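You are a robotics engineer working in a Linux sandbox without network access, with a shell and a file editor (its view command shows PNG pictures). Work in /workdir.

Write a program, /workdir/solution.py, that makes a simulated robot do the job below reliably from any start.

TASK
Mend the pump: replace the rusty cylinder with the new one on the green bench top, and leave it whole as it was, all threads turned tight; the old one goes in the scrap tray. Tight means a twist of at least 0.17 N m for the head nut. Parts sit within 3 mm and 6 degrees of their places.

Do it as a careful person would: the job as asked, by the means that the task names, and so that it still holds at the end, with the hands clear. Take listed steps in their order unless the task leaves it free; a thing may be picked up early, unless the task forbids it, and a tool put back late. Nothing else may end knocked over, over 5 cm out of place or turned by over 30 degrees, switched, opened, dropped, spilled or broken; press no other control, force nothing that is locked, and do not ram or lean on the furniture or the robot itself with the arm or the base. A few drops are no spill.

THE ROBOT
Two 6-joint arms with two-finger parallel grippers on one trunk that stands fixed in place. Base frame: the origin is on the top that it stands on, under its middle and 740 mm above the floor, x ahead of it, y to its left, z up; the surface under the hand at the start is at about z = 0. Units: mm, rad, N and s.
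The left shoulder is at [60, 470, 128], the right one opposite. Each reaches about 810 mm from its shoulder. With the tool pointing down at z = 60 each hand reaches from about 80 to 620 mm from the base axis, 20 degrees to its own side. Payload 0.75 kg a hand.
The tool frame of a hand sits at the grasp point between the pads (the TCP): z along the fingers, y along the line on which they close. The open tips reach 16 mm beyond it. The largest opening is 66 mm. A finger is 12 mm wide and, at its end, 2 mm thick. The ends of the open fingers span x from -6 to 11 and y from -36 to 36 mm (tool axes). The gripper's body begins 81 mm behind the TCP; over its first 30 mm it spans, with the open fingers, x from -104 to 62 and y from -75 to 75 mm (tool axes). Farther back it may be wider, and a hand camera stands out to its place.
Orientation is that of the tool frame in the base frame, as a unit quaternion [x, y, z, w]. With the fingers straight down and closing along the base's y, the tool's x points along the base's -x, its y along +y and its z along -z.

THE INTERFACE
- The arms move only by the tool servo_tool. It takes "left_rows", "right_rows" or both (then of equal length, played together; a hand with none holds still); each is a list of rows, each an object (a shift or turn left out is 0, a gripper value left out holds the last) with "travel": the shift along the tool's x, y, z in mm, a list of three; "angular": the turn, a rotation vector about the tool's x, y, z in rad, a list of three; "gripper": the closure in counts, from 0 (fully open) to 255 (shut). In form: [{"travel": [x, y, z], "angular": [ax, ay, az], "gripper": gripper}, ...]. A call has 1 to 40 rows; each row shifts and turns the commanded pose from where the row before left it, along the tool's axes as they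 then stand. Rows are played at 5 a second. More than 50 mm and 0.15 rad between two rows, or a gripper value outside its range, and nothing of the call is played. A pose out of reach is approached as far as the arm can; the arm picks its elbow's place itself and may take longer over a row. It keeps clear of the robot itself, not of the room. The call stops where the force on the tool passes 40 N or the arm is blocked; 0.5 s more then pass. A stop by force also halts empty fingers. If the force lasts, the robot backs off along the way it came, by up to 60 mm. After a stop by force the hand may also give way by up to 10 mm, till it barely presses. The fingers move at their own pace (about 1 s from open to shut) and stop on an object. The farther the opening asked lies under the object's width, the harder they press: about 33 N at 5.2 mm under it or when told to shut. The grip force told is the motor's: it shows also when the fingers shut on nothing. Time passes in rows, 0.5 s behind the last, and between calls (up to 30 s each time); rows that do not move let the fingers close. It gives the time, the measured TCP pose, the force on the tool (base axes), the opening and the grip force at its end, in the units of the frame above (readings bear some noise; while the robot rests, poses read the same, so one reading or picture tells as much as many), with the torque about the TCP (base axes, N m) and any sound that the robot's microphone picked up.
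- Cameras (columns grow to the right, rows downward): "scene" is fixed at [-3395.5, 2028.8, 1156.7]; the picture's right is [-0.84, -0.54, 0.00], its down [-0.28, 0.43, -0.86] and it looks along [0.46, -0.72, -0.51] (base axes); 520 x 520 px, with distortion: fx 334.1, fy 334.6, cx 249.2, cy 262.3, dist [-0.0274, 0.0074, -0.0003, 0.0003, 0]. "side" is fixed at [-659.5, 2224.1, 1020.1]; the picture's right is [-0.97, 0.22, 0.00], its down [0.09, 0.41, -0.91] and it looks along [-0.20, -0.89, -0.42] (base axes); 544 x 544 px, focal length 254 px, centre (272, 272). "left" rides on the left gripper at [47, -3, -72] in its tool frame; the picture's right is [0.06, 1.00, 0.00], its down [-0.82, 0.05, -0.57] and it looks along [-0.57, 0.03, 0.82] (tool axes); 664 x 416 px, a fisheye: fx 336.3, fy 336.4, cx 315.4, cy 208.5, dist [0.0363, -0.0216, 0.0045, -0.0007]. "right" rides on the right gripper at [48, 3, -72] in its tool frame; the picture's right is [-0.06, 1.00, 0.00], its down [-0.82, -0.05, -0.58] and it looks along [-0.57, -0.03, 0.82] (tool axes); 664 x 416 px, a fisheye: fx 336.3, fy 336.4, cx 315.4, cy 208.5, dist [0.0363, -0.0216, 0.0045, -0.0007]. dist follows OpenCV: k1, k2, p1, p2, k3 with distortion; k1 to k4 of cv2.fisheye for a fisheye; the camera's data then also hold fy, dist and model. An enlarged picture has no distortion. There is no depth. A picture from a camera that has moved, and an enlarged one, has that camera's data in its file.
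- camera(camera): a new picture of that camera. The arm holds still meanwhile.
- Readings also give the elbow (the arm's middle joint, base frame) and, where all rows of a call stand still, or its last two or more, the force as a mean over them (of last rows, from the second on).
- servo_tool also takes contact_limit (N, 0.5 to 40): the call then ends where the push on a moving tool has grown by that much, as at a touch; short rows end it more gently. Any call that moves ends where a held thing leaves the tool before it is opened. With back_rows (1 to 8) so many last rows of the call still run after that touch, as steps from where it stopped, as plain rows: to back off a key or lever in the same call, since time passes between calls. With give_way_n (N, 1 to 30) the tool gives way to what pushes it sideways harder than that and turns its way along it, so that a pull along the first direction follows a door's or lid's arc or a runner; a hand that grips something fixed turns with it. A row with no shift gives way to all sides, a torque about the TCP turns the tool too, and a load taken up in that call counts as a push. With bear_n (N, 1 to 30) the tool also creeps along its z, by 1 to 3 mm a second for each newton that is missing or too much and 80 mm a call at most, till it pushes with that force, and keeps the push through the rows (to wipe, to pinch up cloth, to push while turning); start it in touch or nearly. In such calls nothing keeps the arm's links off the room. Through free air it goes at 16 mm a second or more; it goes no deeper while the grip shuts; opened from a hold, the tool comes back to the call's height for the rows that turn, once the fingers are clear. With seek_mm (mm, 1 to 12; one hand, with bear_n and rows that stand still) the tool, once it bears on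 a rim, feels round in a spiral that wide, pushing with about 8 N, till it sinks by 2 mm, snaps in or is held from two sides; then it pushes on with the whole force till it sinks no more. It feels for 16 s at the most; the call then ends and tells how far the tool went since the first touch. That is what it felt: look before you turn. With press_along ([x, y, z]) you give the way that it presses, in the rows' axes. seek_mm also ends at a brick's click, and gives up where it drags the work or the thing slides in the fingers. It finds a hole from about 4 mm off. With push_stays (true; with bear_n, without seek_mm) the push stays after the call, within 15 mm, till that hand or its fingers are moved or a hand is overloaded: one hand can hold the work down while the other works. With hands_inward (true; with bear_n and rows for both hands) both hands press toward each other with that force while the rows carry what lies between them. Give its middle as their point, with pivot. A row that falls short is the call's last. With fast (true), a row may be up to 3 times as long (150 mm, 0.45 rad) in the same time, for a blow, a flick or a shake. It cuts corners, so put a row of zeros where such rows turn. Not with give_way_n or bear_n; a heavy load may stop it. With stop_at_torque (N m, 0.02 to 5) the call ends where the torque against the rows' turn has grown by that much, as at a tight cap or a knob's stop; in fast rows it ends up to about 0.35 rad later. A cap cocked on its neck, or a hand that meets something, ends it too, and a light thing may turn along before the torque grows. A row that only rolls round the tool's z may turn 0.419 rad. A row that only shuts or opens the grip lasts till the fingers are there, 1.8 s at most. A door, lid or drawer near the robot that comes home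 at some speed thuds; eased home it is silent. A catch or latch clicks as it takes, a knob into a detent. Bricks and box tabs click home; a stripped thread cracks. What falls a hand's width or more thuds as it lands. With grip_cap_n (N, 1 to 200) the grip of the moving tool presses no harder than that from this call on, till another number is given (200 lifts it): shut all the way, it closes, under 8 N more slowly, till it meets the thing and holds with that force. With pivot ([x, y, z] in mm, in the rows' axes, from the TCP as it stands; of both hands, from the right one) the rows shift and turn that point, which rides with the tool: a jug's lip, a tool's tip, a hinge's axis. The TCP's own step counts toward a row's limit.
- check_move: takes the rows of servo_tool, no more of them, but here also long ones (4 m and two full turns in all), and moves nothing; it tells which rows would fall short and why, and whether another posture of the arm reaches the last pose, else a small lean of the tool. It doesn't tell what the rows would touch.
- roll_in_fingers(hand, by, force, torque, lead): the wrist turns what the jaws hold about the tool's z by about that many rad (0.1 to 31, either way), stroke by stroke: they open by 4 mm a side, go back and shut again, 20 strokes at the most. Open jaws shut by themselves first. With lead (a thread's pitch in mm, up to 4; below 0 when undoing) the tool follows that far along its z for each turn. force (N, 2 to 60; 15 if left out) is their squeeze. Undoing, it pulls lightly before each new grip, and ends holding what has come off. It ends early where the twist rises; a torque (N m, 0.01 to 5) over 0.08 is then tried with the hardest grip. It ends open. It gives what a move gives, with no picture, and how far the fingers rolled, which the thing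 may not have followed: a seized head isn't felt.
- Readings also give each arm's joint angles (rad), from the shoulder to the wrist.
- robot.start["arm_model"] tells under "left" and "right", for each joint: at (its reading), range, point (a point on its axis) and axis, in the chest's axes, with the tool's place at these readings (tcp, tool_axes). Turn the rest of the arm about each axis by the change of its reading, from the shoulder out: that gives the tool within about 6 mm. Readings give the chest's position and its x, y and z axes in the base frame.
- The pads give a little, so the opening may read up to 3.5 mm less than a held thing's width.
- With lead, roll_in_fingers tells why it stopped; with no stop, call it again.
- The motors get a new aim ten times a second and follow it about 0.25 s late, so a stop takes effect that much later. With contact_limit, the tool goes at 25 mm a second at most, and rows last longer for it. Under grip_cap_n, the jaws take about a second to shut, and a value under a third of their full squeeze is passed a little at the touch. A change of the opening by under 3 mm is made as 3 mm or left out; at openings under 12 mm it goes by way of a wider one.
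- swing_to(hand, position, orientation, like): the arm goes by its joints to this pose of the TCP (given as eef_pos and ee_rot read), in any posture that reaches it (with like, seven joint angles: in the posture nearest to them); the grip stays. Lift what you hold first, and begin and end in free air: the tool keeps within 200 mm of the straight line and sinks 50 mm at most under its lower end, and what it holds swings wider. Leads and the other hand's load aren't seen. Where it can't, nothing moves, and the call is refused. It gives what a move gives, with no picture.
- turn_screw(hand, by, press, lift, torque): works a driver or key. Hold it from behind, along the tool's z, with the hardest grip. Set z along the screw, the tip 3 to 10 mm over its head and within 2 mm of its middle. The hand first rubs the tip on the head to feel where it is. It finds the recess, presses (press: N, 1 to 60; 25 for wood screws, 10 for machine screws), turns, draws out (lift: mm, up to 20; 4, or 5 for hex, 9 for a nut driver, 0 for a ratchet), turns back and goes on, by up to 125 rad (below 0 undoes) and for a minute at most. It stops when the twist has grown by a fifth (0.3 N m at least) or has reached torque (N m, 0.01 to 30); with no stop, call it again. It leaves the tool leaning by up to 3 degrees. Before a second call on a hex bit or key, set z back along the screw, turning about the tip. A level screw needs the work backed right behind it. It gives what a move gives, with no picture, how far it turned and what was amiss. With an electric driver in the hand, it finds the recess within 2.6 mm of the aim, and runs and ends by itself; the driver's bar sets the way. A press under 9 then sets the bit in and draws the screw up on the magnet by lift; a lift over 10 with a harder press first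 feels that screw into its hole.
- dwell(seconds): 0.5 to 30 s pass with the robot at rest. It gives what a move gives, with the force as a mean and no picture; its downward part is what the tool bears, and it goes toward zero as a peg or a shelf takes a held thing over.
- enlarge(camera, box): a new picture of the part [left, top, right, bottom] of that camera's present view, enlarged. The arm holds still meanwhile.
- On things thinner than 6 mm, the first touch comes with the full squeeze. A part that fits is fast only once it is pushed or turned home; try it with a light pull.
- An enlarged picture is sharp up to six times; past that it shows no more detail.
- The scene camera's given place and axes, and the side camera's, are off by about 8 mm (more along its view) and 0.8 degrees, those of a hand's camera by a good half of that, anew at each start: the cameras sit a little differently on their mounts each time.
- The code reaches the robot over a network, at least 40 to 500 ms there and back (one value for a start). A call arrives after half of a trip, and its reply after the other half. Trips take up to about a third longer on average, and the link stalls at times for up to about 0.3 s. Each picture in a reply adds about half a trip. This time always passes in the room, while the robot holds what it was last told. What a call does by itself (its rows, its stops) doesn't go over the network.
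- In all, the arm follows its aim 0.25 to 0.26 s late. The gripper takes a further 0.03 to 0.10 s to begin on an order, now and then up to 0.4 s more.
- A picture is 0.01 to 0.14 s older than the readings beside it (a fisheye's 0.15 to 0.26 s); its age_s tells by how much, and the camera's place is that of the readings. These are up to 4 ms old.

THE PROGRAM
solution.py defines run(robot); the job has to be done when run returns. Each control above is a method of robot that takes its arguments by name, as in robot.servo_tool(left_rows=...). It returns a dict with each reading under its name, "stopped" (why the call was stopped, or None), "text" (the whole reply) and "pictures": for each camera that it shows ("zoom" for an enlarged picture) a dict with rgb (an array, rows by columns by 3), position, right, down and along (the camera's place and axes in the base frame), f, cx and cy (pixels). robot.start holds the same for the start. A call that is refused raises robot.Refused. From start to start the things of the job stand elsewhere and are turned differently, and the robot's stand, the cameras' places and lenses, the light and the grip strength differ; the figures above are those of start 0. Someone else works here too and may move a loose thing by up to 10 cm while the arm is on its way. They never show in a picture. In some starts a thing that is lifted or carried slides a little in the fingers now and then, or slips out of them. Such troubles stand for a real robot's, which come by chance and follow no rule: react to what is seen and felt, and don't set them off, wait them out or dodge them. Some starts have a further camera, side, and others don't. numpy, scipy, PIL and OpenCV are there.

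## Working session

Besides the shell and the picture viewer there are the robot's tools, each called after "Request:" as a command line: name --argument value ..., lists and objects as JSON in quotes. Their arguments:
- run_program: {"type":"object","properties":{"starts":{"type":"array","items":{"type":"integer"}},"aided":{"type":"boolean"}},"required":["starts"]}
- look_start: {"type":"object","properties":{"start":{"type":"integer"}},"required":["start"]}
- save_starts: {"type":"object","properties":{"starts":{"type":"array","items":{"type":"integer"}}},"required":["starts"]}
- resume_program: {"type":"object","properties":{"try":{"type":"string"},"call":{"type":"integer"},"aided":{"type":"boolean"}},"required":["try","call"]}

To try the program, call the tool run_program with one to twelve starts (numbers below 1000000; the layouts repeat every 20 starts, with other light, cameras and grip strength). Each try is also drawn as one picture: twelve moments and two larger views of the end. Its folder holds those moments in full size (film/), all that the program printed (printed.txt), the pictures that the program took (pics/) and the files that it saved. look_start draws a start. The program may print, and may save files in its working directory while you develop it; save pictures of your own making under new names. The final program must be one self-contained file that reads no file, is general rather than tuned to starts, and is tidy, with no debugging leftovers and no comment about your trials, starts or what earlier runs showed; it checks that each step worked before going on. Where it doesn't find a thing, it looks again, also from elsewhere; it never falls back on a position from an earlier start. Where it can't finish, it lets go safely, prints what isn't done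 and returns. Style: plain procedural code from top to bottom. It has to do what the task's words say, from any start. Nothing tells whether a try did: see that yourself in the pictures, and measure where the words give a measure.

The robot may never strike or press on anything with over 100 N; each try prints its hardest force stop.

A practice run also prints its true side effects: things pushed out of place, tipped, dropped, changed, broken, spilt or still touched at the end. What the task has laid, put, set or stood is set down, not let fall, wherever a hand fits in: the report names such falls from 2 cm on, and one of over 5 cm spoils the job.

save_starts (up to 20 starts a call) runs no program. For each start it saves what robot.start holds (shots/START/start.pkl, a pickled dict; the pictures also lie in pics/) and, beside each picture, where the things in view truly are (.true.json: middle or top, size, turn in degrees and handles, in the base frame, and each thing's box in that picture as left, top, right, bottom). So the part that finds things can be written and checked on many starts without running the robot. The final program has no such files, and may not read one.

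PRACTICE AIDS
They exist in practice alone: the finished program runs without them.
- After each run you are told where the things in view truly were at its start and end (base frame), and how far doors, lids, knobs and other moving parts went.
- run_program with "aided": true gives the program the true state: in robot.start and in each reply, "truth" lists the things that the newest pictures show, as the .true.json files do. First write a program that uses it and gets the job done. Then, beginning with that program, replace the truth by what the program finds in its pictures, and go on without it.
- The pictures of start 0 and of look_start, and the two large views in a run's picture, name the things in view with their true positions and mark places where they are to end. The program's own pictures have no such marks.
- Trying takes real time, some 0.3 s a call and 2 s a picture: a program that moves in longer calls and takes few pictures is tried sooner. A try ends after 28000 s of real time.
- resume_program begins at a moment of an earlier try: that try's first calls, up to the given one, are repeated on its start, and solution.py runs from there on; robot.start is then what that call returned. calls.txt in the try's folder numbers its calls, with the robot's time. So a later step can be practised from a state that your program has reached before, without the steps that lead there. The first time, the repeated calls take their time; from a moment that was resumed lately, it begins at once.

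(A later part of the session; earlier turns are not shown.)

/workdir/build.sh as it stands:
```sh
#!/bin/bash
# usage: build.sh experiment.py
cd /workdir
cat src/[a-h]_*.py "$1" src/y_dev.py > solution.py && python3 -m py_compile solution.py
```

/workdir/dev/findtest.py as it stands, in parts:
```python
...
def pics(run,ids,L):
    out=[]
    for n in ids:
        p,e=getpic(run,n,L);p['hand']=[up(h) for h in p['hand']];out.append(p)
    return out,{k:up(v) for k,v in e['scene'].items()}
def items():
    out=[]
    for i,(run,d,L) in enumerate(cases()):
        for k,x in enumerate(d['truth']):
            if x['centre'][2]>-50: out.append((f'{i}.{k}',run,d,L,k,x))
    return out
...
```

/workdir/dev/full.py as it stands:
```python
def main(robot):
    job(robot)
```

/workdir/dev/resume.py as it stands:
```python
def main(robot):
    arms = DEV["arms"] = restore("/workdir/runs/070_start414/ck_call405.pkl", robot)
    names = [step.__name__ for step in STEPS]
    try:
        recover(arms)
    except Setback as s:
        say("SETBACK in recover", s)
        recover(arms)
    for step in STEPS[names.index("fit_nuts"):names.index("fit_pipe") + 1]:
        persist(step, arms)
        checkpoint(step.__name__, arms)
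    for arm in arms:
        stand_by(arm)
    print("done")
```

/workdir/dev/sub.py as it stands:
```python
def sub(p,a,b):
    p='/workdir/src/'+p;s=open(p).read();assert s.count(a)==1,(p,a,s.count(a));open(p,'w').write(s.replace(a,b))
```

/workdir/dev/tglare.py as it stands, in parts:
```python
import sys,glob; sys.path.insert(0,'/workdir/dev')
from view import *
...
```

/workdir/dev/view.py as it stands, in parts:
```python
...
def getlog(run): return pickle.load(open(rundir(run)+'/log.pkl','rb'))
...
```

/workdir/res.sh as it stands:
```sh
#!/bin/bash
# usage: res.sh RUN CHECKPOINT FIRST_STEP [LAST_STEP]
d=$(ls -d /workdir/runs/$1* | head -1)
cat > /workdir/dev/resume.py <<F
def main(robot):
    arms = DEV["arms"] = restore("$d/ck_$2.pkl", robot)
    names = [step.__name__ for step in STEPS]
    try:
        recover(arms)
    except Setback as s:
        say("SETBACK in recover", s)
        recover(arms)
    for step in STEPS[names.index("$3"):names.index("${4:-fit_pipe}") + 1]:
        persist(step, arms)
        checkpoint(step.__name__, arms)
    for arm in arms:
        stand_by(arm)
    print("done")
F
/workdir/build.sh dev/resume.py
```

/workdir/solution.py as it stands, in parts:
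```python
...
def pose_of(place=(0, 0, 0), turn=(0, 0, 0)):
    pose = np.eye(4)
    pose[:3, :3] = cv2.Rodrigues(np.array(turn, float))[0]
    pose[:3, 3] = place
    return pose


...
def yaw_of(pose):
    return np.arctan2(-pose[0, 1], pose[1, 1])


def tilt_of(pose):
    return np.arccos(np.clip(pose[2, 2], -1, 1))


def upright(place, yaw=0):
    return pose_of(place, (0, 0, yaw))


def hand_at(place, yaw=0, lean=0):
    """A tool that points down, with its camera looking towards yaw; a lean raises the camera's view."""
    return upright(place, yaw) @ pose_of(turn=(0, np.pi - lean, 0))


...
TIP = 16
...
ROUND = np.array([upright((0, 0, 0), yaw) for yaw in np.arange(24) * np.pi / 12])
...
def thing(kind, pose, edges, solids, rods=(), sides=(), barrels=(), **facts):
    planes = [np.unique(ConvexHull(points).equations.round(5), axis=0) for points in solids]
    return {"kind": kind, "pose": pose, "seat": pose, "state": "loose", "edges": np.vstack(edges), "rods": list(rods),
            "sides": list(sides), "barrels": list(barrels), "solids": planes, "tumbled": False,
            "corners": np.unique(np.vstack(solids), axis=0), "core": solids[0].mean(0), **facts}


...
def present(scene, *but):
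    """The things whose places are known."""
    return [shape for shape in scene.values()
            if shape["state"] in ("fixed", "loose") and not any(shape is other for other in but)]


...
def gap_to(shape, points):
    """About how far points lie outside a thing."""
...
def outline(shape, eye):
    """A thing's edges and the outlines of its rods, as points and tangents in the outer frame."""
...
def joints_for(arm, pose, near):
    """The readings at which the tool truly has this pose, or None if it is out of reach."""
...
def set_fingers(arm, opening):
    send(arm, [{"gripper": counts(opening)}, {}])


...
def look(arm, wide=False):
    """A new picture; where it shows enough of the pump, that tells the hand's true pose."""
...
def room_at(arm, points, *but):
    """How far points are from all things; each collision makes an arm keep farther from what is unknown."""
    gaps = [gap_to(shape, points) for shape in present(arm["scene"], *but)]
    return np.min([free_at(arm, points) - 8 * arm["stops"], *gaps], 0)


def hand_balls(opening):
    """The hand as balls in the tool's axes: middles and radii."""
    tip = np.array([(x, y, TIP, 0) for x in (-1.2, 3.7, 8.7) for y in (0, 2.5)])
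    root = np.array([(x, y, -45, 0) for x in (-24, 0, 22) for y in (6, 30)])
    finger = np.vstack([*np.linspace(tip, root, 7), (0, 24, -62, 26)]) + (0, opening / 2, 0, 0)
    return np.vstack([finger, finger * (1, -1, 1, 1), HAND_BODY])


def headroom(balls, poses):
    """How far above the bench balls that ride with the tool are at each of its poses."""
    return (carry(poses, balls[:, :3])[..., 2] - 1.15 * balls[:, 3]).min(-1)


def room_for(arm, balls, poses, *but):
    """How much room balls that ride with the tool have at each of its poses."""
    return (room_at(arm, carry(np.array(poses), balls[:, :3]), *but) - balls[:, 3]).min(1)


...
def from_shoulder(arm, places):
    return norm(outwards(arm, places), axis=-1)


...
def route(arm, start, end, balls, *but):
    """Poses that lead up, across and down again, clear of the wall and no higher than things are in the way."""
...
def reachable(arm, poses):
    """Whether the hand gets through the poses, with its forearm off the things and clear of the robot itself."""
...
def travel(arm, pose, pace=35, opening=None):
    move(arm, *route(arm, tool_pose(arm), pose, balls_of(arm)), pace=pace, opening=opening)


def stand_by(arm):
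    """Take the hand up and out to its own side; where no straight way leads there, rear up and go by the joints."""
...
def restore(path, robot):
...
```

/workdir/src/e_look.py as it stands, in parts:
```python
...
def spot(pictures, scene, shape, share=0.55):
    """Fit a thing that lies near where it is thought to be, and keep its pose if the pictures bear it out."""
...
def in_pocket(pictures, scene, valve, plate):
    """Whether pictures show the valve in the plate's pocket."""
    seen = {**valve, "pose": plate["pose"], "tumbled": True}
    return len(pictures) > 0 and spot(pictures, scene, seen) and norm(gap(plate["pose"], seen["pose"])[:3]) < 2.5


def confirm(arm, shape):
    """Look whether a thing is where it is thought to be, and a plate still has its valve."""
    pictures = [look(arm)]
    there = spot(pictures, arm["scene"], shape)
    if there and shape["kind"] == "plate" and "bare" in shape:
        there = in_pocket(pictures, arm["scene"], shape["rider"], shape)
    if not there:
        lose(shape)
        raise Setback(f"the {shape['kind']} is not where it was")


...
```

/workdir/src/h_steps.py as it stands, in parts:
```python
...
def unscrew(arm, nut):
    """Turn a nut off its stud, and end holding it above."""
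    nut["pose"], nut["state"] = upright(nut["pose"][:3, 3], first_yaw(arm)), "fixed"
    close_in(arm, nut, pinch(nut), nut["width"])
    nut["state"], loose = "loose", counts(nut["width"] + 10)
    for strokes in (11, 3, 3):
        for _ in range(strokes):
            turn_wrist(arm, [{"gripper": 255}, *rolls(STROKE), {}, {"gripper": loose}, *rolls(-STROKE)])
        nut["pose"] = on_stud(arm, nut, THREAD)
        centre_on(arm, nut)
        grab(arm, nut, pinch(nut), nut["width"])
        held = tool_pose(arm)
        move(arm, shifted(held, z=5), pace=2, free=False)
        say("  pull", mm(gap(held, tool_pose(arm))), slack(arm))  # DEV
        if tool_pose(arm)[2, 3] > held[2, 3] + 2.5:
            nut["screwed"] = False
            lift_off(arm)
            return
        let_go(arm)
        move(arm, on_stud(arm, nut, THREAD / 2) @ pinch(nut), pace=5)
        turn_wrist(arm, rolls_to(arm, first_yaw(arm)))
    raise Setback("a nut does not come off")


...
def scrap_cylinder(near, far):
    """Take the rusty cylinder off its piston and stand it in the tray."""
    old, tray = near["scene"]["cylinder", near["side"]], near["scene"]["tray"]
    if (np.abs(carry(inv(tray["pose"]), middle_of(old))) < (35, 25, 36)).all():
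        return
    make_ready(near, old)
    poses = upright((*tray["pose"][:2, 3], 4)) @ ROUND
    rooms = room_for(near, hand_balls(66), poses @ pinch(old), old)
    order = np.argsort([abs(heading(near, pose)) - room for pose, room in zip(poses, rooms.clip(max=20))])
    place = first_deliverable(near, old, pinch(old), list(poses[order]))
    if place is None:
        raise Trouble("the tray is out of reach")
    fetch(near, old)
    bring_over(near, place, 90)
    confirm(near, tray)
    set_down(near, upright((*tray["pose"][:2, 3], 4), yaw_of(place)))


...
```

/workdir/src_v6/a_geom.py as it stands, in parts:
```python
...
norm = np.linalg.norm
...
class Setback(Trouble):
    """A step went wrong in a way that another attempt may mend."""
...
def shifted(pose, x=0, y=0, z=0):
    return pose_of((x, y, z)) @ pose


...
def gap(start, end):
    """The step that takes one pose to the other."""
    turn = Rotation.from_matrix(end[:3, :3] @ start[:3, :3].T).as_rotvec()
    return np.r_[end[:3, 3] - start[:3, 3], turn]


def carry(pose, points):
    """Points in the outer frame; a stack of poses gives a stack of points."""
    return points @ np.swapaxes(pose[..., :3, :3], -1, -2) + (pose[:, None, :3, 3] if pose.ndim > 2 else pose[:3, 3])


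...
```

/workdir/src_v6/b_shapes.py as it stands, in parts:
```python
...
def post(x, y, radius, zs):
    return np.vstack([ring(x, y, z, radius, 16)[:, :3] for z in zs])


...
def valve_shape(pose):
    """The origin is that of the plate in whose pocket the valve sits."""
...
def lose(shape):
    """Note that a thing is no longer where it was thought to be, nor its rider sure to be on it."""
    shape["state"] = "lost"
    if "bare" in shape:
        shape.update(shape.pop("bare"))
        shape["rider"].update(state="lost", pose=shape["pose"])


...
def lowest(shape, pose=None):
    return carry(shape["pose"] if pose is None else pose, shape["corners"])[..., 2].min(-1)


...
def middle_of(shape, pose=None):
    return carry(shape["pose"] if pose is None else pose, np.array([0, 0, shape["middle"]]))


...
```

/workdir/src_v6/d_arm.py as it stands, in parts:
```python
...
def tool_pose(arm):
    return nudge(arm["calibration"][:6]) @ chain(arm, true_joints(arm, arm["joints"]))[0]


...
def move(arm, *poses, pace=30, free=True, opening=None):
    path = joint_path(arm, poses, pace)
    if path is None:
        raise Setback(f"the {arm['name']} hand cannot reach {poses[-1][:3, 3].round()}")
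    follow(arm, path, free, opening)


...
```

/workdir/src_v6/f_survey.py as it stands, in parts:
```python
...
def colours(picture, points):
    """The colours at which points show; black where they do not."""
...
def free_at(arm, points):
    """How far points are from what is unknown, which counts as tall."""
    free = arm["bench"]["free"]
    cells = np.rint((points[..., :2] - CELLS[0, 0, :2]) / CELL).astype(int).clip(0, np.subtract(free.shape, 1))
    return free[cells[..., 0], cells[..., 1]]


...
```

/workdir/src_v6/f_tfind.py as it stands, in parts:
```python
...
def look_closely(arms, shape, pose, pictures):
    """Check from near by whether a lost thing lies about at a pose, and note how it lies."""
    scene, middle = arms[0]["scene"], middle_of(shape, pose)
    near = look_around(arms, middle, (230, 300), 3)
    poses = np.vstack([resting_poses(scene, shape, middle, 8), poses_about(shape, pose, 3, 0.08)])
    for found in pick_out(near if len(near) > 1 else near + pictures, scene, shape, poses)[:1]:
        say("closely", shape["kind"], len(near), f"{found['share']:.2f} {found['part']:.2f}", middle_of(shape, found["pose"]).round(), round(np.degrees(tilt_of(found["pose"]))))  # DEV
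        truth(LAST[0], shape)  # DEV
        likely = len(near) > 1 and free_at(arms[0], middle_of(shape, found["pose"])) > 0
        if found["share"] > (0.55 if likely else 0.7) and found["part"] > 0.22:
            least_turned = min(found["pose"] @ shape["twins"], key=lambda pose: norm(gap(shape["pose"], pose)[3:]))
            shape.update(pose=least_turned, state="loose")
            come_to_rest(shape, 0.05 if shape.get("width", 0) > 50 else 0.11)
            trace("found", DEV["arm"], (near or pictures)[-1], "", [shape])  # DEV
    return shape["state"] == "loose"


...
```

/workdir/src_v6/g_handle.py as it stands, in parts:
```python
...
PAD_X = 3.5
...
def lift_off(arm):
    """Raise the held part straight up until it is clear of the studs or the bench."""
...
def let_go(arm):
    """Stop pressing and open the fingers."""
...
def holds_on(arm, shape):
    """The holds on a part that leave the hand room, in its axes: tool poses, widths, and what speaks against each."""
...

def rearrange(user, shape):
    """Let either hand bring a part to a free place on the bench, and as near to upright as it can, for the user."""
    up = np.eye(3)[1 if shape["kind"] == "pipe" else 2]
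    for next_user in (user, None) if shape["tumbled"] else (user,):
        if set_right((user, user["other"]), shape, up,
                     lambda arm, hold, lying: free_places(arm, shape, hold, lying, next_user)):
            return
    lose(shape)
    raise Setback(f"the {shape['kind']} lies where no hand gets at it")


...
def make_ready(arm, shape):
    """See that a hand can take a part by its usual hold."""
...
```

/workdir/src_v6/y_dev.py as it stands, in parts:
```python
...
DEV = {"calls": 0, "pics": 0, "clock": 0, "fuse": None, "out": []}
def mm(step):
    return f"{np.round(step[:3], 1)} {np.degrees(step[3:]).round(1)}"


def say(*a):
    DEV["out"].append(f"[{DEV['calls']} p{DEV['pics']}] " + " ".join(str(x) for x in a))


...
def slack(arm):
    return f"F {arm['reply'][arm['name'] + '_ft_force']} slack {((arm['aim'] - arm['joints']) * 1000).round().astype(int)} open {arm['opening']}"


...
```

```bash
cd /workdir && grep -vE "locate" runs/039_start104/dev.txt | cut -c1-170 | sed -n '/slipped/,$p' | head -40; ls runs/039_start104 runs/073_start505 runs/073_start416
```

```text
[90 p25] SETBACK strip_head the nut slipped out of the fingers
[90 p25] CHECKPOINT call90
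[103 p29]   guess nut 4 0.65 0.30 [  55. -279.   56.] 31
[113 p32] closely nut 3 0.50 0.32 [  63. -284.   54.] 118
[113 p32]    truth head nut [-80 -24  11] 97/65; head nut [ 39  95 194] -90/0
[113 p32]   guess nut 4 0.61 0.29 [  53. -284.   53.] 34
[113 p32]   guess nut 4 0.70 0.20 [  2.  95. 183.] 12
[123 p35] closely nut 3 0.47 0.29 [ -0.  98. 192.] 148
[123 p35]    truth head nut [-80 -24  11] 97/65; head nut [ 39  95 194] -90/0
[123 p35]   guess nut 4 0.70 0.20 [ -1.  96. 184.] 6
[123 p35]   guess nut 4 0.58 0.28 [  54. -275.   51.] 144
[123 p35]   guess nut 4 0.54 0.29 [  56. -259.   68.] 34
[123 p35]   guess nut 4 0.52 0.17 [  30. -376.   15.] 32
[130 p37] closely nut 2 0.41 0.29 [  94. -399.   29.] 12
[130 p37]    truth head nut [-80 -24  11] 97/65; head nut [ 39  95 194] -90/0
[130 p37]   guess nut 4 0.55 0.14 [  40. -353.   21.] 33
[130 p37]   guess nut 4 0.42 0.23 [  54. -263.   60.] 148
[130 p37]   guess nut 4 0.37 0.14 [-49.  89. 178.] 124
[130 p37]   guess nut 4 0.34 0.23 [ 23. 112. 225.] 4
[143 p41]   guess nut 4 0.67 0.34 [-83. -22.  15.] 65
[153 p44] closely nut 3 0.71 0.53 [-83. -22.  13.] 64
[153 p44]    truth head nut [-80 -24  11] 97/65; head nut [ 39  95 194] -90/0
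[153 p44]    found right 
[164 p46] close in nut [ 0.6  0.4 -0.2] [ 0.1 -0.   0.2]
[178 p47]    truth head nut [-80 -24  11] 97/65; head nut [ 39  95 200] 117/0
[182 p47] grab nut 23.4
[183 p47]   pull [-0.2  0.5  2.3] [-0. -0. -0.] F [0.3, 2.0, -3.2] slack [  0   2 -12   0  10   0] open 23.4
[193 p48]    truth head nut [-80 -24  11] 97/65; head nut [ 39  95 200] 47/0
[196 p48] grab nut 23.4
[197 p48]   pull [-0.1  0.2  4.8] [ 0.1  0.  -0. ] F [0.3, 0.1, -0.6] slack [ 0  0 -1  0  0  0] open 23.4
[200 p49]    grip left 0.98 55 nut [ 0.2  0.  -0. ] [-0.  0.  0.] at [ 38.1  95.1 206.5] 0.1
[200 p49]    truth head nut [-80 -24  11] 97/65; head nut [ 38  95 216] 47/0
[202 p50]    grip left 1.00 56 nut [ 0.1 -0.1 -0.3] [ 0.  -0.1 -0. ] at [153.1  98.4  39.1] 0.6
[202 p50]    truth head nut [-80 -24  11] 97/65; head nut [154  99  49] 107/1
[204 p50]    press [-0.1  0.4 -0.7] [0.1 0.2 0.1] F [1.9, -1.9, 8.6] slack [ 1  2  2 -2 -6  0] open 23.4
[205 p50]    press [-0.2 -1.   0.3] [-0.4 -0.2 -0.1] F [-3.3, 6.0, 5.1] slack [-1 11  2 -1 -5  2] open 23.1
[209 p51]    spot left 1.00 56 nut [0.7 0.2 0.3] [-0.  0. -0.] at [155.9  98.5   0.6]
[219 p53] close in gasket [ 0.4 -0.2  1.3] [-0.1 -0.1 -0.1]
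[220 p53] grab gasket 57.7
[222 p53] SETBACK strip_head the gasket slipped out of the fingers
runs/039_start104:
calls.txt
ck_build_head.pkl
ck_call222.pkl
ck_call422.pkl
ck_call523.pkl
ck_call546.pkl
ck_call568.pkl
ck_call590.pkl
ck_call623.pkl
ck_call645.pkl
ck_call678.pkl
ck_call700.pkl
ck_call722.pkl
ck_call744.pkl
ck_call90.pkl
ck_fit_cylinder.pkl
ck_park_pipe.pkl
ck_scrap_cylinder.pkl
ck_strip_head.pkl
ck_take_stock.pkl
dev.txt
film
film.png
log.pkl
pics
printed.txt
solution.py

runs/073_start416:
calls.txt
ck_call153.pkl
ck_call211.pkl
ck_call287.pkl
ck_call359.pkl
ck_call406.pkl
ck_call423.pkl
ck_call463.pkl
ck_call533.pkl
ck_call605.pkl
ck_call678.pkl
ck_call747.pkl
ck_call821.pkl
ck_park_pipe.pkl
ck_strip_head.pkl
ck_take_stock.pkl
dev.txt
film
film.png
log.pkl
pics
printed.txt
solution.py

runs/073_start505:
calls.txt
ck_call234.pkl
ck_call304.pkl
ck_call367.pkl
ck_call389.pkl
ck_call411.pkl
ck_call434.pkl
ck_call456.pkl
ck_call479.pkl
ck_call501.pkl
ck_call523.pkl
ck_call545.pkl
ck_call98.pkl
ck_fit_cylinder.pkl
ck_park_pipe.pkl
ck_scrap_cylinder.pkl
ck_strip_head.pkl
ck_take_stock.pkl
dev.txt
film
film.png
log.pkl
pics
printed.txt
solution.py
```

```bash
cd /workdir && cat > /tmp/e1.py <<'E'
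import sys; sys.path.insert(0,'/workdir/dev')
from sub import sub
# A
sub('h_steps.py','''        move(arm, shifted(held, z=5), pace=2, free=False)
        say("  pull", mm(gap(held, tool_pose(arm))), slack(arm))  # DEV
        if tool_pose(arm)[2, 3] > held[2, 3] + 2.5:
            nut["screwed"] = False
            lift_off(arm)
            return
        let_go(arm)
''','''        for pull in (5, 8):
            move(arm, shifted(held, z=pull), pace=2, free=False)
            say("  pull", mm(gap(held, tool_pose(arm))), slack(arm))  # DEV
            if tool_pose(arm)[2, 3] > held[2, 3] + pull / 2:
                nut["screwed"] = False
                lift_off(arm)
                return
        move(arm, held, pace=2, free=False)
        let_go(arm)
''')
# D
sub('e_look.py','''spot(pictures, scene, seen) and norm(gap(plate["pose"], seen["pose"])[:3]) < 2.5''','''spot(pictures, scene, seen, 0.47) and norm(gap(plate["pose"], seen["pose"])[:3]) < 2.5''')
sub('e_look.py','''    there = spot(pictures, arm["scene"], shape)
    if there and shape["kind"] == "plate" and "bare" in shape:
        there = in_pocket(pictures, arm["scene"], shape["rider"], shape)
    if not there:
        lose(shape)
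        raise Setback(f"the {shape['kind']} is not where it was")
''','''    if not spot(pictures, arm["scene"], shape):
        lose(shape)
        raise Setback(f"the {shape['kind']} is not where it was")
    if shape["kind"] == "plate" and "bare" in shape and not in_pocket(pictures, arm["scene"], shape["rider"], shape):
        lose(shape)
        shape["state"] = "loose"
        raise Setback("the valve is not in its pocket")
''')
sub('f_tfind.py','''        likely = len(near) > 1 and free_at(arms[0], middle_of(shape, found["pose"])) > 0
        if found["share"] > (0.55 if likely else 0.7) and found["part"] > 0.22:
''','''        on_bench = free_at(arms[0], middle_of(shape, found["pose"])) > 0
        stands = abs(found["pose"][2, 2]) > 0.98 and abs(lowest(shape, found["pose"])) < 9
        clear = found["share"] > (0.55 if on_bench and len(near) > 1 else 0.7) and found["part"] > 0.22
        if clear and (on_bench or stands):
''')
E
python3 /tmp/e1.py; cat dev/sub.py; grep -h "spot.* valve" runs/0[5-7]*/dev.txt | awk '{print $5}' | sort -n | uniq -c | head -30
```

```text
def sub(p,a,b):
    p='/workdir/src/'+p;s=open(p).read();assert s.count(a)==1,(p,a,s.count(a));open(p,'w').write(s.replace(a,b))
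      1 0.32
      1 0.35
      1 0.40
      1 0.41
      1 0.46
      2 0.53
      1 0.62
      1 0.63
      1 0.65
      4 0.72
      1 0.73
      1 0.74
      3 0.76
      2 0.78
      1 0.79
      5 0.81
      8 0.82
      7 0.83
      8 0.85
     12 0.86
     16 0.88
      7 0.89
     17 0.90
     12 0.92
      6 0.93
      3 0.94
      1 0.96
      5 0.97
      1 0.98
      1 0.99
```

```bash
cd /workdir && grep -E "spot [a-z]+ 0\.[0-6][0-9] [0-9]+ valve" runs/0[3-7]*/dev.txt | cut -c1-170; cat dev/pocket.py | head -40
```

```text
runs/031_start46/dev.txt:[87 p21]    spot left 0.67 32 valve [ 0.5 -0.5  0.6] [-0.7  1.  -0. ] at [200.2 197.9  17.8]
runs/031_start46/dev.txt:[127 p29]    spot left 0.50 12 valve [0. 0. 0.] [0. 0. 0.] at [200.  229.7  -4. ]
runs/032_start46/dev.txt:[103 p24]    spot left 0.59 29 valve [ 1.5 -2.7  0.1] [ 3.5 -1.7  0.9] at [176.7 225.5   1.4]
runs/032_start46/dev.txt:[127 p29]    spot left 0.67 16 valve [0. 0. 0.] [0. 0. 0.] at [215.  214.1 -13.6]
runs/058_start213/dev.txt:[35 p8]    spot right 0.41 88 valve [0. 0. 0.] [0. 0. 0.] at [156.2  53.5   0.9]
runs/063_start201/dev.txt:[299 p75]    spot left 0.46 11 valve [0. 0. 0.] [0. 0. 0.] at [  0.  95. 150.]
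runs/068_start201/dev.txt:[322 p96]    spot right 0.53 123 valve [0. 0. 0.] [0. 0. 0.] at [ 121.6 -296.4   50. ]
runs/070_start414/dev.txt:[239 p60]    spot left 0.65 47 valve [ 0.1  0.  -1.2] [ 0.  0. -0.] at [-169.8  234.2   -0.7]
runs/070_start414/dev.txt:[275 p68]    spot left 0.62 45 valve [ 0.5  0.1 -1.4] [-0. -0.  0.] at [  0.1  93.3 149.9]
runs/073_start414/dev.txt:[173 p43]    spot left 0.53 38 valve [0. 0. 0.] [0. 0. 0.] at [-156.3  219.7    1.5]
runs/073_start414/dev.txt:[315 p87]    spot right 0.40 8 valve [0. 0. 0.] [0. 0. 0.] at [ 126.6 -436.8   50.7]
runs/073_start414/dev.txt:[590 p175]    spot right 0.63 39 valve [8.1 8.6 0.2] [0.1 0.  0.1] at [ 138.2 -424.1   76. ]
runs/073_start416/dev.txt:[242 p63]    spot left 0.32 66 valve [0. 0. 0.] [0. 0. 0.] at [ 21.3 233.3  29.9]
runs/073_start505/dev.txt:[336 p85]    spot left 0.35 75 valve [0. 0. 0.] [0. 0. 0.] at [114.  76.   0.]
from findtest import *
from collections import defaultdict
res=defaultdict(list)
for run in sorted(glob.glob('/workdir/runs/0[234]*')):
    if not os.path.exists(run+'/log.pkl'): continue
    try: L=getlog(run)
    except Exception: continue
    txt=open(run+'/dev.txt').read()
    if 'plate slipped' not in txt and 'valve slipped' not in txt and 'valve is not' not in txt: continue
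    seen=set()
    for d in L:
        if d['kind']!='locate' or d['pic'] in seen or not d.get('truth'): continue
        seen.add(d['pic'])
        T=d['truth'];T=T.get('things',[]) if isinstance(T,dict) else T
        ref=[x for x in T if x['name']=='head cover' and abs(x['centre'][2]-175)<1 and x['tilt']<1]
        plates=[x for x in T if x['name']=='valve plate' and x['tilt']<3]
        valves=[x for x in T if x['name']=='outlet valve']
        m=[l for l in txt.split('\n') if 'origin' in l]
        if not ref: continue
        o=np.array(min(ref,key=lambda x:x['centre'][1])['centre'])-(0,-95,175)
        for x in plates:
            c=np.array(x['centre'])-o
            if abs(c[1]+95)<3 and c[2]>100: continue
            if c[2]>20 and abs(c[2]-154)>2: continue
            if any(y['name']=='head cover' and S.norm(np.subtract(y['centre'],x['centre']))<30 for y in T): continue
            dist=S.norm(d['eye'][:3,3]-c)
            if not 190<dist<330: continue
            inside=any(S.norm(np.subtract(v['centre'],x['centre'])-(0,0,7))<2.5 for v in valves)
            (p,),scene=pics(run,[d['pic']],L)
            plate=S.plate_shape(S.upright(c-(0,0,4),np.radians(x['yaw']+90)))
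            scene={k:v for k,v in scene.items() if k not in(('plate',1),('valve',1))};scene['plate',1]=plate
            S.DEV['arm']={'name':'x','mount':0,'opening':0,'joints':0,'scene':{}}
            if not S.spot([p],scene,plate): continue
            v={**S.valve_shape(plate['pose']),'tumbled':True};S.DEV['out'].clear();ok=S.spot([p],scene,v)
            a=S.DEV['out'][-1].split()[4:6]
            pts=S.carry(plate['pose'],S.post(0,0,7,[17]))
            col=S.colours(p,pts);col=col[col.any(1)]
            brass=np.mean(col[:,2]<0.5*col[:,0]) if len(col) else -1
            res[inside].append((os.path.basename(run),d['pic'],round(dist),*a,round(S.norm(v['pose'][:3,3]-plate['pose'][:3,3]),1),round(brass,2)))
for k in res:
```

```bash
cd /workdir && ./build.sh dev/full.py && cd dev && timeout 400 python3 pocket.py 2>&1 | cut -c1-1500 | tail -40
```

```text
INSIDE 149
0.85 61 0.5 0.94; 0.90 65 0.3 0.38; 0.94 68 0.6 0.38; 0.00 0 0.0 -1; 0.90 65 0.4 1.0; 0.69 50 0.8 0.25; 0.92 66 1.3 0.88; 0.93 67 0.5 0.88; 0.88 61 1.0 0.88; 0.92 66 0.4 0.25; 0.93 67 0.4 0.12; 0.90 65 0.8 1.0; 0.97 70 1.1 0.75; 0.92 66 0.8 0.94; 0.89 64 0.4 1.0; 0.94 68 1.0 1.0; 0.93 67 0.6 0.94; 0.80 32 0.6 0.89; 0.77 51 0.9 0.38; 0.00 0 0.0 -1; 0.87 34 0.3 0.8; 0.20 9 0.0 0.5; 0.87 26 0.4 0.38; 0.71 47 0.2 0.31; 0.92 66 0.5 1.0; 0.80 53 0.9 0.25; 0.00 0 0.0 -1; 0.76 50 0.6 0.44; 0.92 66 0.7 1.0; 0.94 68 1.0 1.0; 0.85 61 0.3 0.0; 0.88 63 0.5 1.0; 0.83 60 0.9 0.88; 0.81 58 0.3 0.19; 0.00 0 0.0 -1; 0.92 66 0.7 1.0; 0.92 66 0.6 0.0; 1.00 9 0.0 1.0; 0.93 67 1.6 0.81; 0.90 65 0.6 0.75; 0.95 54 0.8 0.67; 1.00 13 0.0 0.0; 0.58 35 2.2 0.71; 0.40 6 0.0 -1; 0.94 68 1.5 1.0; 0.88 63 0.8 1.0; 0.93 67 0.7 0.25; 0.88 63 1.2 1.0; 0.92 66 1.2 1.0; 0.86 62 1.1 1.0; 0.89 64 1.1 1.0; 0.96 69 1.0 0.12; 0.86 62 1.2 1.0; 0.82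 59 0.1 1.0; 0.78 31 0.5 0.0; 0.93 67 0.4 0.94; 0.85 29 6.3 0.0; 0.93 52 1.3 0.12; 0.90 65 0.6 0.0; 0.65 47 0.5 0.38; 0.85 61 0.6 0.94; 0.94 68 0.8 0.44; 0.87 58 1.2 0.44; 0.93 63 1.7 0.5; 0.94 68 0.7 0.25; 0.89 64 0.7 1.0; 0.75 54 1.0 0.0; 0.15 10 0.0 1.0; 0.84 56 0.9 0.38; 0.97 70 1.5 0.44; 0.96 55 0.4 0.42; 0.64 9 0.0 -1; 0.87 60 0.4 0.38; 0.94 68 0.3 0.0; 0.96 69 0.5 0.0; 0.16 10 0.0 1.0; 0.92 66 0.8 0.69; 0.00 0 0.0 0.94; 0.90 27 0.4 0.94; 0.85 61 0.4 0.31; 0.75 54 1.4 0.0; 0.89 64 0.8 0.44; 0.88 57 1.6 0.31; 0.75 49 0.7 0.19; 0.78 56 0.9 0.06; 0.86 62 0.4 0.31; 0.90 65
EMPTY 38
0.00 0 0.0 -1; 0.58 42 5.2 0.0; 0.61 44 9.1 0.0; 0.53 38 0.0 0.0; 0.53 38 0.0 0.0; 0.62 45 3.6 0.0; 0.49 35 0.0 0.0; 0.53 38 0.0 0.0; 0.00 0 0.0 0.0; 0.54 39 0.0 0.0; 0.35 25 0.0 0.0; 0.51 37 0.0 0.0; 0.54 39 0.0 0.0; 0.49 35 0.0 0.0; 0.58 42 2.3 0.0; 0.39 28 0.0 0.38; 0.56 40 8.4 0.0; 0.00 0 0.0 -1; 0.00 0 0.0 -1; 0.39 28 0.0 0.0; 0.51 37 0.0 0.0; 0.56 40 3.5 0.0; 0.64 46 7.7 0.0; 0.56 40 7.9 0.0; 0.46 33 0.0 0.0; 0.68 49 8.4 0.0; 0.47 34 0.0 0.0; 0.53 38 0.0 0.0; 0.59 42 9.0 0.0; 0.42 30 0.0 0.0; 0.56 40 8.1 0.0; 0.41 27 0.0 0.0; 0.08 3 0.0 0.0; 0.00 0 0.0 -1; 0.00 0 0.0 -1; 0.62 45 3.9 0.0; 0.38 25 0.0 0.0; 0.42 30 0.0 0.0
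```

```bash
cd /workdir && cat > /tmp/e2.py <<'E'
import sys; sys.path.insert(0,'/workdir/dev')
from sub import sub
sub('e_look.py','''spot(pictures, scene, seen, 0.47) and''','''spot(pictures, scene, seen) and''')
E
python3 /tmp/e2.py; python3 dev/view.py 073_start414 x.png 2 1 raw 43 44 45 46
```

```text
(no output)
```

View /workdir/v/x.png

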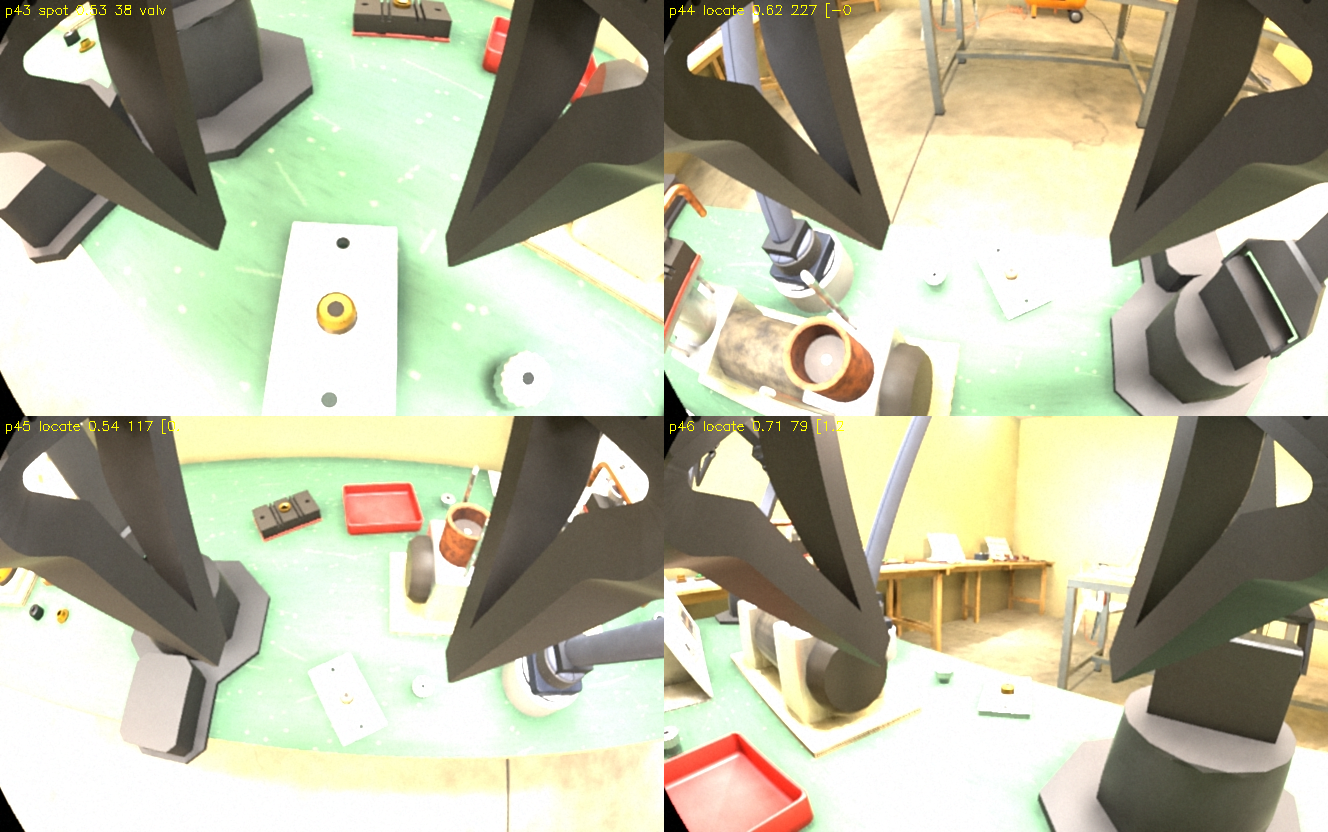

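```bash
cd /workdir && cat > /tmp/e3.py <<'E'
import sys; sys.path.insert(0,'/workdir/dev')
from sub import sub
sub('e_look.py','''    """Whether pictures show the valve in the plate's pocket."""
    seen = {**valve, "pose": plate["pose"], "tumbled": True}
    return len(pictures) > 0 and spot(pictures, scene, seen) and norm(gap(plate["pose"], seen["pose"])[:3]) < 2.5
''','''    """Whether pictures show the valve in the plate's pocket; where brass shows there, fewer edges will do."""
    if not pictures:
        return False
    seen, shoulder = {**valve, "pose": plate["pose"], "tumbled": True}, carry(plate["pose"], post(0, 0, 7, [17]))
    red, _, blue = np.vstack([colours(picture, shoulder) for picture in pictures]).T
    share = 0.42 if np.mean(blue < 0.5 * red) > 0.5 else 0.55
    return spot(pictures, scene, seen, share) and norm(gap(plate["pose"], seen["pose"])[:3]) < 2.5
''')
E
python3 /tmp/e3.py; ./build.sh dev/full.py; cd dev; sed -n 1,30p findtest.py; cat > /tmp/t.py <<'E'
import sys; sys.path.insert(0,'/workdir/dev')
from findtest import *
run='/workdir/runs/073_start414'; L=getlog(run)
(p,),scene=pics(run,[43],L)
S.DEV['arm']={'name':'x','mount':0,'opening':0,'joints':0,'scene':{}}
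plate=scene['plate',1]; print(plate['pose'][:3,3])
print(S.colours(p,S.carry(plate['pose'],S.post(0,0,7,[17]))))
print(S.in_pocket([p],scene,S.valve_shape(plate['pose']),plate), S.DEV['out'])
E
python3 /tmp/t.py
```

```text
from dropset import *
import time
MK={'nut':S.nut_shape,'gasket':S.gasket_shape,'cover':S.cover_shape,'plate':S.plate_shape,'valve':S.valve_shape,'cylinder':S.cylinder_shape,'pipe':S.pipe_shape,'tray':S.tray_shape}
KIND={'head nut':'nut','head gasket':'gasket','head cover':'cover','valve plate':'plate','outlet valve':'valve','cylinder':'cylinder','rusty cylinder':'cylinder','copper pipe':'pipe'}
def up(v): return {'sides':[],'barrels':[],'tumbled':False,**v}
def pics(run,ids,L):
    out=[]
    for n in ids:
        p,e=getpic(run,n,L);p['hand']=[up(h) for h in p['hand']];out.append(p)
    return out,{k:up(v) for k,v in e['scene'].items()}
def items():
    out=[]
    for i,(run,d,L) in enumerate(cases()):
        for k,x in enumerate(d['truth']):
            if x['centre'][2]>-50: out.append((f'{i}.{k}',run,d,L,k,x))
    return out
def centre(shape,pose):
    c=shape['corners'];return S.carry(pose,(c.min(0)+c.max(0))/2)
if __name__=='__main__':
    for name,run,d,L,k,x in items():
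        if sys.argv[1:] and name not in sys.argv[1:] and KIND[x['name']] not in sys.argv[1:]: continue
        shape=MK[KIND[x['name']]](d['shape']['seat']);P,scene=pics(run,d['far'],L);t=time.time()
        if x['name'].startswith('rusty'): shape['warm']=True
        poses=np.vstack([S.resting_poses(scene,shape,d['shape']['pose'][:3,3],220),S.seated_poses(shape)])
        fits=S.pick_out(P,scene,shape,poses)
        show=lambda fits:' | '.join(f"{S.norm(centre(shape,f['pose'])-x['centre']):.0f}mm {np.degrees(S.tilt_of(f['pose'])):.0f} {f['share']:.2f} {f['count']}" for f in fits)
        near=d.get(f'near{k}',d.get('near0'));txt=''
        if near:
            N,_=pics(run,near,L)
            txt='NEAR '+show(S.pick_out(N,scene,shape,np.vstack([S.resting_poses(scene,shape,x['centre'],8),*([S.jolted(np.tile(fits[0]['pose']@S.pose_of((0,0,shape['middle'])),(500,1,1)),2,.05)] if fits and S.norm(centre(shape,fits[0]['pose'])-x['centre'])<20 else [])]))[:2])
[-156.3   219.75    1.52]
[[255. 251. 135.]
 [255. 252. 138.]
 [255. 253. 143.]
 [255. 251. 130.]
 [246. 217.  99.]
 [255. 226.  94.]
 [254. 224.  81.]
 [255. 235.  86.]
 [254. 225.  85.]
 [255. 203.  75.]
 [235. 180.  69.]
 [238. 188.  75.]
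 [244. 204.  86.]
 [254. 223. 102.]
 [255. 228. 126.]
 [255. 251. 133.]]
True ['[0 p0]    spot x 0.53 38 valve [ 0.   0.1 -1.2] [-0.  0.  0.] at [-156.3  219.8    0.3]']
```

```bash
cd /workdir && cp -r src src_v7 && cat > /tmp/e4.py <<'E'
import sys; sys.path.insert(0,'/workdir/dev')
from sub import sub
sub('g_handle.py','''def rearrange(user, shape):''','''def frame_of(shape):
    """Points on all edges of a thing."""
    return outline({**shape, "tumbled": True}, np.array([0, 0, 1e4]))[:, :3]


def ways_out(arm, shape):
    """Ways and lengths by which a part is free to slide to where a hand gets at it, the most open place first."""
    steps, options = np.arange(0, 81, 4), []
    for way in ROUND[::2, :3, 0]:
        room = room_at(arm, frame_of(shape) + steps[:, None, None] * way).min(1)
        free = steps[np.logical_and.accumulate(room > min(room[0], 2) - 1)][-1]
        for length in (free, free / 2) if free > 10 else ():
            moved = {**shape, "pose": shifted(shape["pose"], *way * length)}
            in_reach = any(220 < from_shoulder(either, middle_of(moved)) < 560 for either in (arm, arm["other"]))
            options.append((in_reach * len(holds_on(arm, moved)) / (length + 200), way, length))
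    return [option[1:] for option in sorted(options, key=lambda option: -option[0]) if option[0] > 0]


def push_out(arms, shape):
    """Push a part along the bench into the open with the fingertips; gives whether it was done."""
    shape["state"], balls, opening = "lost", hand_balls(6), 6
    tip = np.r_[middle_of(shape)[:2], max(lowest(shape), 0) + 3]
    tools = [turn @ hand_at((0, 0, 0), 0, lean) @ pose_of((-PAD_X, 0, -TIP))
             for lean in (0, 0.35, -0.35, 0.7, -0.7) for turn in ROUND[::2]]
    for way, length in ways_out(arms[0], shape):
        options = []
        for tool in tools:
            poses = np.array([shifted(tool, *tip + way * step) for step in range(-150, 0, 2)])
            touch = poses[(gap_to(shape, carry(poses, balls[:, :3])).min(1) < 0.5).argmax()]
            stroke = np.linspace(shifted(touch, *-7 * way), shifted(touch, *way * length), 8)
            room = room_for(arms[0], balls, [*stroke, *shifted(stroke[[0, -1]], z=25), *shifted(stroke[[0, -1]], z=50)])
            if room.min() > 2 and headroom(balls, touch[None]) > 0 and norm(touch - poses[0]) > 1:
                options.append((min(room.min(), 15) - 20 * (1 + tool[2, 2]), stroke[0], stroke[-1]))
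        for _, start, end in sorted(options, key=lambda option: -option[0])[:12]:
            for arm in arms:
                above = shifted(start, z=50)
                if joints_for(arm, start, arm["zero"]) is not None and reachable(
                        arm, [*route(arm, tool_pose(arm), above, hand_balls(66)), start, end]):
                    say("push", shape["kind"], arm["name"], way, length, start[:3, 3], np.degrees(tilt_of(start)) - 180, np.degrees(yaw_of(start)))  # DEV
                    stand_by(arm["other"])
                    travel(arm, above, 35, 66)
                    look(arm)
                    set_fingers(arm, opening)
                    move(arm, shifted(start, z=6), pace=8)
                    move(arm, start, end, pace=4, free=False)
                    say("  pushed", mm(gap(end, tool_pose(arm))), slack(arm))  # DEV
                    move(arm, shifted(end, *-5 * way), shifted(end, *(0, 0, 50) - 5 * way), pace=8)
                    shape["pose"] = shifted(shape["pose"], *way * length)
                    return True
    return False


def rearrange(user, shape):''')
sub('g_handle.py','''    lose(shape)
    raise Setback(f"the {shape['kind']} lies where no hand gets at it")


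def uncover(arm, shape):
    """Put aside what has fallen on a part."""
    for other in present(arm["scene"], shape):
        points = outline({**other, "tumbled": True}, np.array([0, 0, 1e4]))[:, :3]
        under = min(gap_to(shape, points - (0, 0, depth)).min() for depth in (0, 2, 4)) < -1
        if under and "width" in other and other["state"] == "loose" and middle_of(other)[2] > middle_of(shape)[2] + 2:
            rearrange(arm, other)
''','''    pushed = lowest(shape) < 12 and push_out((user, user["other"]), shape)
    lose(shape)
    raise Setback(f"the {shape['kind']} " + ("had to be pushed out" if pushed else "lies where no hand gets at it"))


def uncover(arm, shape):
    """Put aside what has fallen on a part or into the tray, the topmost first."""
    for other in sorted(present(arm["scene"], shape), key=lambda other: -middle_of(other)[2]):
        touches = min(gap_to(shape, frame_of(other) - (0, 0, depth)).min() for depth in (0, 2, 4)) < -1
        above = shape["kind"] == "tray" or middle_of(other)[2] > middle_of(shape)[2] + 2
        if touches and above and "width" in other and other["state"] == "loose":
            uncover(arm, other)
            rearrange(arm, other)
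''')
sub('h_steps.py','''    make_ready(near, old)
    poses = upright(''','''    uncover(near, tray)
    make_ready(near, old)
    poses = upright(''')
E
python3 /tmp/e4.py; ./build.sh dev/full.py; cat > /tmp/t.py <<'E'
import time
exec(open('/workdir/solution.py').read())
for ck,name in (('073_start505/ck_call367',('plate',1)),('039_start104/ck_call523',('nut',1,-1))):
    arms=restore(f'/workdir/runs/{ck}.pkl',None)
    sc=arms[0]['scene']; 
    print({k:(v['state'],v['pose'][:3,3].round()) for k,v in sc.items() if v['state']!='fixed'})
    s=sc[name]; t=time.time(); w=ways_out(arms[0],s); print(time.time()-t,[(a.round(1),b) for a,b in w])
E
python3 /tmp/t.py
```

```text
{'pipe': ('loose', array([  4., -96., 210.])), ('valve', -1): ('riding', array([  0., -95., 150.])), ('cover', -1): ('riding', array([  0., -95., 158.])), ('cylinder', 1): ('loose', array([149., 261.,   4.])), ('plate', 1): ('lost', array([114.,  76.,   0.])), ('valve', 1): ('loose', array([190.,  35.,   9.])), ('gasket', 1): ('loose', array([-161.,  220.,    0.])), ('cover', 1): ('riding', array([  0.,  95., 158.])), ('nut', 1, -1): ('loose', array([-191.,   73.,   20.])), ('nut', 1, 1): ('loose', array([153.,  99.,   0.])), 'tray': ('loose', array([147., 261.,   1.])), 'new': ('loose', array([  0.,  96., 101.]))}
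1.229731798171997 [(array([0., 1., 0.]), np.int64(52))]
{'pipe': ('loose', array([  4., -94., 208.])), ('valve', -1): ('riding', array([  0., -95., 150.])), ('cover', -1): ('riding', array([  0., -95., 158.])), ('cylinder', 1): ('loose', array([-13., 303.,   4.])), ('plate', 1): ('loose', array([  0.,  95., 150.])), ('valve', 1): ('riding', array([  0.,  95., 150.])), ('nut', 1, -1): ('lost', array([-73., -31.,   7.])), ('nut', 1, 1): ('loose', array([156.,  98.,   1.])), 'tray': ('loose', array([-13., 302.,   1.])), 'new': ('loose', array([  0.,  96., 101.]))}
1.603304386138916 [(array([-0.5, -0.9,  0. ]), np.int64(80)), (array([-0., -1.,  0.]), np.int64(80)), (array([-0.5, -0.9,  0. ]), np.float64(40.0)), (array([-0., -1.,  0.]), np.float64(40.0))]
```

```bash
cd /workdir && cat > /tmp/t.py <<'E'
import time
exec(open('/workdir/solution.py').read())
arms=restore(f'/workdir/runs/073_start505/ck_call367.pkl',None)
sc=arms[0]['scene']; s=sc['plate',1]
print(np.degrees(yaw_of(s['pose'])),len(holds_on(arms[0],s)))
for d in ((0,52),(0,-40),(0,-80),(0,30)):
    print(d,len(holds_on(arms[0],{**s,'pose':shifted(s['pose'],*d)})))
sc['nut',1,1]['state']='lost'
print(len(holds_on(arms[0],s)))
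for d in ((0,52),(0,-40),(0,-80),(0,30),(20,0)):
    print(d,len(holds_on(arms[0],{**s,'pose':shifted(s['pose'],*d)})))
E
python3 /tmp/t.py; ./res.sh 073_start505 call367 build_head build_head
```

```text
-87.910779488814 0
(0, 52) 2
(0, -40) 0
(0, -80) 0
(0, 30) 0
0
(0, 52) 2
(0, -40) 0
(0, -80) 0
(0, 30) 0
(20, 0) 57
```

Request:
resume_program --try "073_start505" --call 367

```text
start 505: the program ran to its end; ended at 991 s after 22 calls; force stops 0; side effects: none; picture: runs/074_start505/film.png
truly, at the start (base frame, mm): cylinder middle [91.0, -277.0, 25.0], turned 2.0 degrees; valve plate middle [125.0, 125.0, 154.0], turned -90.0 degrees; head gasket middle [125.0, 125.0, 160.0], turned -90.0 degrees; head cover middle [125.0, 125.0, 176.0], turned -90.0 degrees; cylinder middle [125.0, -65.0, 125.0], turned -90.0 degrees; valve plate middle [125.0, -65.0, 154.0], turned -90.0 degrees; head gasket middle [125.0, -65.0, 160.0], turned -90.0 degrees; head cover middle [125.0, -65.0, 175.0], turned -90.0 degrees; copper pipe middle [125.0, 30.0, 203.0], turned -90.0 degrees; head nut middle [86.0, 125.0, 194.0], turned -90.0 degrees; head nut middle [164.0, 125.0, 194.0], turned -90.0 degrees; head nut middle [86.0, -65.0, 194.0], turned -90.0 degrees; head nut middle [164.0, -65.0, 194.0], turned -90.0 degrees; rusty cylinder middle [125.0, 125.0, 125.0], turned -90.0 degrees; pump scrap top [273.0, 291.0, 4.0], turned -56.0 degrees; scrap tray middle [273.0, 291.0, 13.0], turned -56.0 degrees
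truly, at the end (base frame, mm): cylinder middle [125.0, 126.0, 125.0], turned 66.0 degrees; valve plate middle [239.0, 106.0, 4.0], turned -178.0 degrees; outlet valve middle [307.0, 57.0, 9.0], turned 133.0 degrees; head gasket middle [-35.0, 251.0, 2.0], turned -60.0 degrees; head cover middle [-35.0, 251.0, 18.0], turned -60.0 degrees; cylinder middle [125.0, -65.0, 125.0], turned -90.0 degrees; valve plate middle [125.0, -65.0, 154.0], turned -90.0 degrees; head gasket middle [125.0, -65.0, 160.0], turned -90.0 degrees; head cover middle [125.0, -65.0, 175.0], turned -90.0 degrees; copper pipe middle [125.0, -66.0, 189.0], turned -180.0 degrees; head nut middle [279.0, 129.0, 10.0], turned -178.0 degrees; head nut middle [86.0, -65.0, 194.0], turned -90.0 degrees; head nut middle [164.0, -65.0, 194.0], turned -90.0 degrees; rusty cylinder middle [274.0, 291.0, 29.0], turned -90.0 degrees; pump scrap top [273.0, 291.0, 4.0], turned -56.0 degrees; leaflet middle [316.0, -221.0, 133.0], turned -86.0 degrees
EXC KeyError('middle')
```

```bash
cd /workdir && cat > /tmp/e5.py <<'E'
import sys; sys.path.insert(0,'/workdir/dev')
from sub import sub
sub('g_handle.py','''    for other in sorted(present(arm["scene"], shape), key=lambda other: -middle_of(other)[2]):
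        touches = min(gap_to(shape, frame_of(other) - (0, 0, depth)).min() for depth in (0, 2, 4)) < -1
        above = shape["kind"] == "tray" or middle_of(other)[2] > middle_of(shape)[2] + 2
        if touches and above and "width" in other and other["state"] == "loose":
''','''    parts = [other for other in present(arm["scene"], shape) if "width" in other and other["state"] == "loose"]
    for other in sorted(parts, key=lambda other: -middle_of(other)[2]):
        touches = min(gap_to(shape, frame_of(other) - (0, 0, depth)).min() for depth in (0, 2, 4)) < -1
        if touches and (shape["kind"] == "tray" or middle_of(other)[2] > middle_of(shape)[2] + 2):
''')
E
python3 /tmp/e5.py; ./res.sh 073_start505 call367 build_head build_head
```

```text
(no output)
```

Request:
resume_program --try "073_start505" --call 367

```text
start 505: the program ran to its end; ended at 1633 s after 308 calls; force stops 0; side effects: none; picture: runs/075_start505/film.png
truly, at the start (base frame, mm): cylinder middle [91.0, -277.0, 25.0], turned 2.0 degrees; valve plate middle [125.0, 125.0, 154.0], turned -90.0 degrees; head gasket middle [125.0, 125.0, 160.0], turned -90.0 degrees; head cover middle [125.0, 125.0, 176.0], turned -90.0 degrees; cylinder middle [125.0, -65.0, 125.0], turned -90.0 degrees; valve plate middle [125.0, -65.0, 154.0], turned -90.0 degrees; head gasket middle [125.0, -65.0, 160.0], turned -90.0 degrees; head cover middle [125.0, -65.0, 175.0], turned -90.0 degrees; copper pipe middle [125.0, 30.0, 203.0], turned -90.0 degrees; head nut middle [86.0, 125.0, 194.0], turned -90.0 degrees; head nut middle [164.0, 125.0, 194.0], turned -90.0 degrees; head nut middle [86.0, -65.0, 194.0], turned -90.0 degrees; head nut middle [164.0, -65.0, 194.0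], turned -90.0 degrees; rusty cylinder middle [125.0, 125.0, 125.0], turned -90.0 degrees; pump scrap top [273.0, 291.0, 4.0], turned -56.0 degrees; scrap tray middle [273.0, 291.0, 13.0], turned -56.0 degrees
truly, at the end (base frame, mm): cylinder middle [125.0, 126.0, 125.0], turned 66.0 degrees; valve plate middle [125.0, 125.0, 154.0], turned -90.0 degrees; head gasket middle [126.0, 124.0, 160.0], turned -90.0 degrees; head cover middle [126.0, 124.0, 176.0], turned -90.0 degrees; cylinder middle [125.0, -65.0, 125.0], turned -90.0 degrees; valve plate middle [125.0, -65.0, 154.0], turned -90.0 degrees; head gasket middle [125.0, -65.0, 160.0], turned -90.0 degrees; head cover middle [125.0, -65.0, 175.0], turned -90.0 degrees; copper pipe middle [125.0, -66.0, 189.0], turned -180.0 degrees; head nut middle [-67.0, 102.0, 10.0], turned -88.0 degrees; head nut middle [86.0, -65.0, 194.0], turned -90.0 degrees; head nut middle [164.0, -65.0, 194.0], turned -90.0 degrees; rusty cylinder middle [273.0, 294.0, 29.0], turned -92.0 degrees; leaflet middle [316.0, -221.0, 133.0], turned -86.0 degrees; scrap tray middle [271.0, 294.0, 13.0], turned -57.0 degrees
Setback: the plate had to be pushed out.
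Setback: the plate slipped out of the fingers.
Setback: the plate had to be pushed out.
Setback: the valve is not where it was.
done
```

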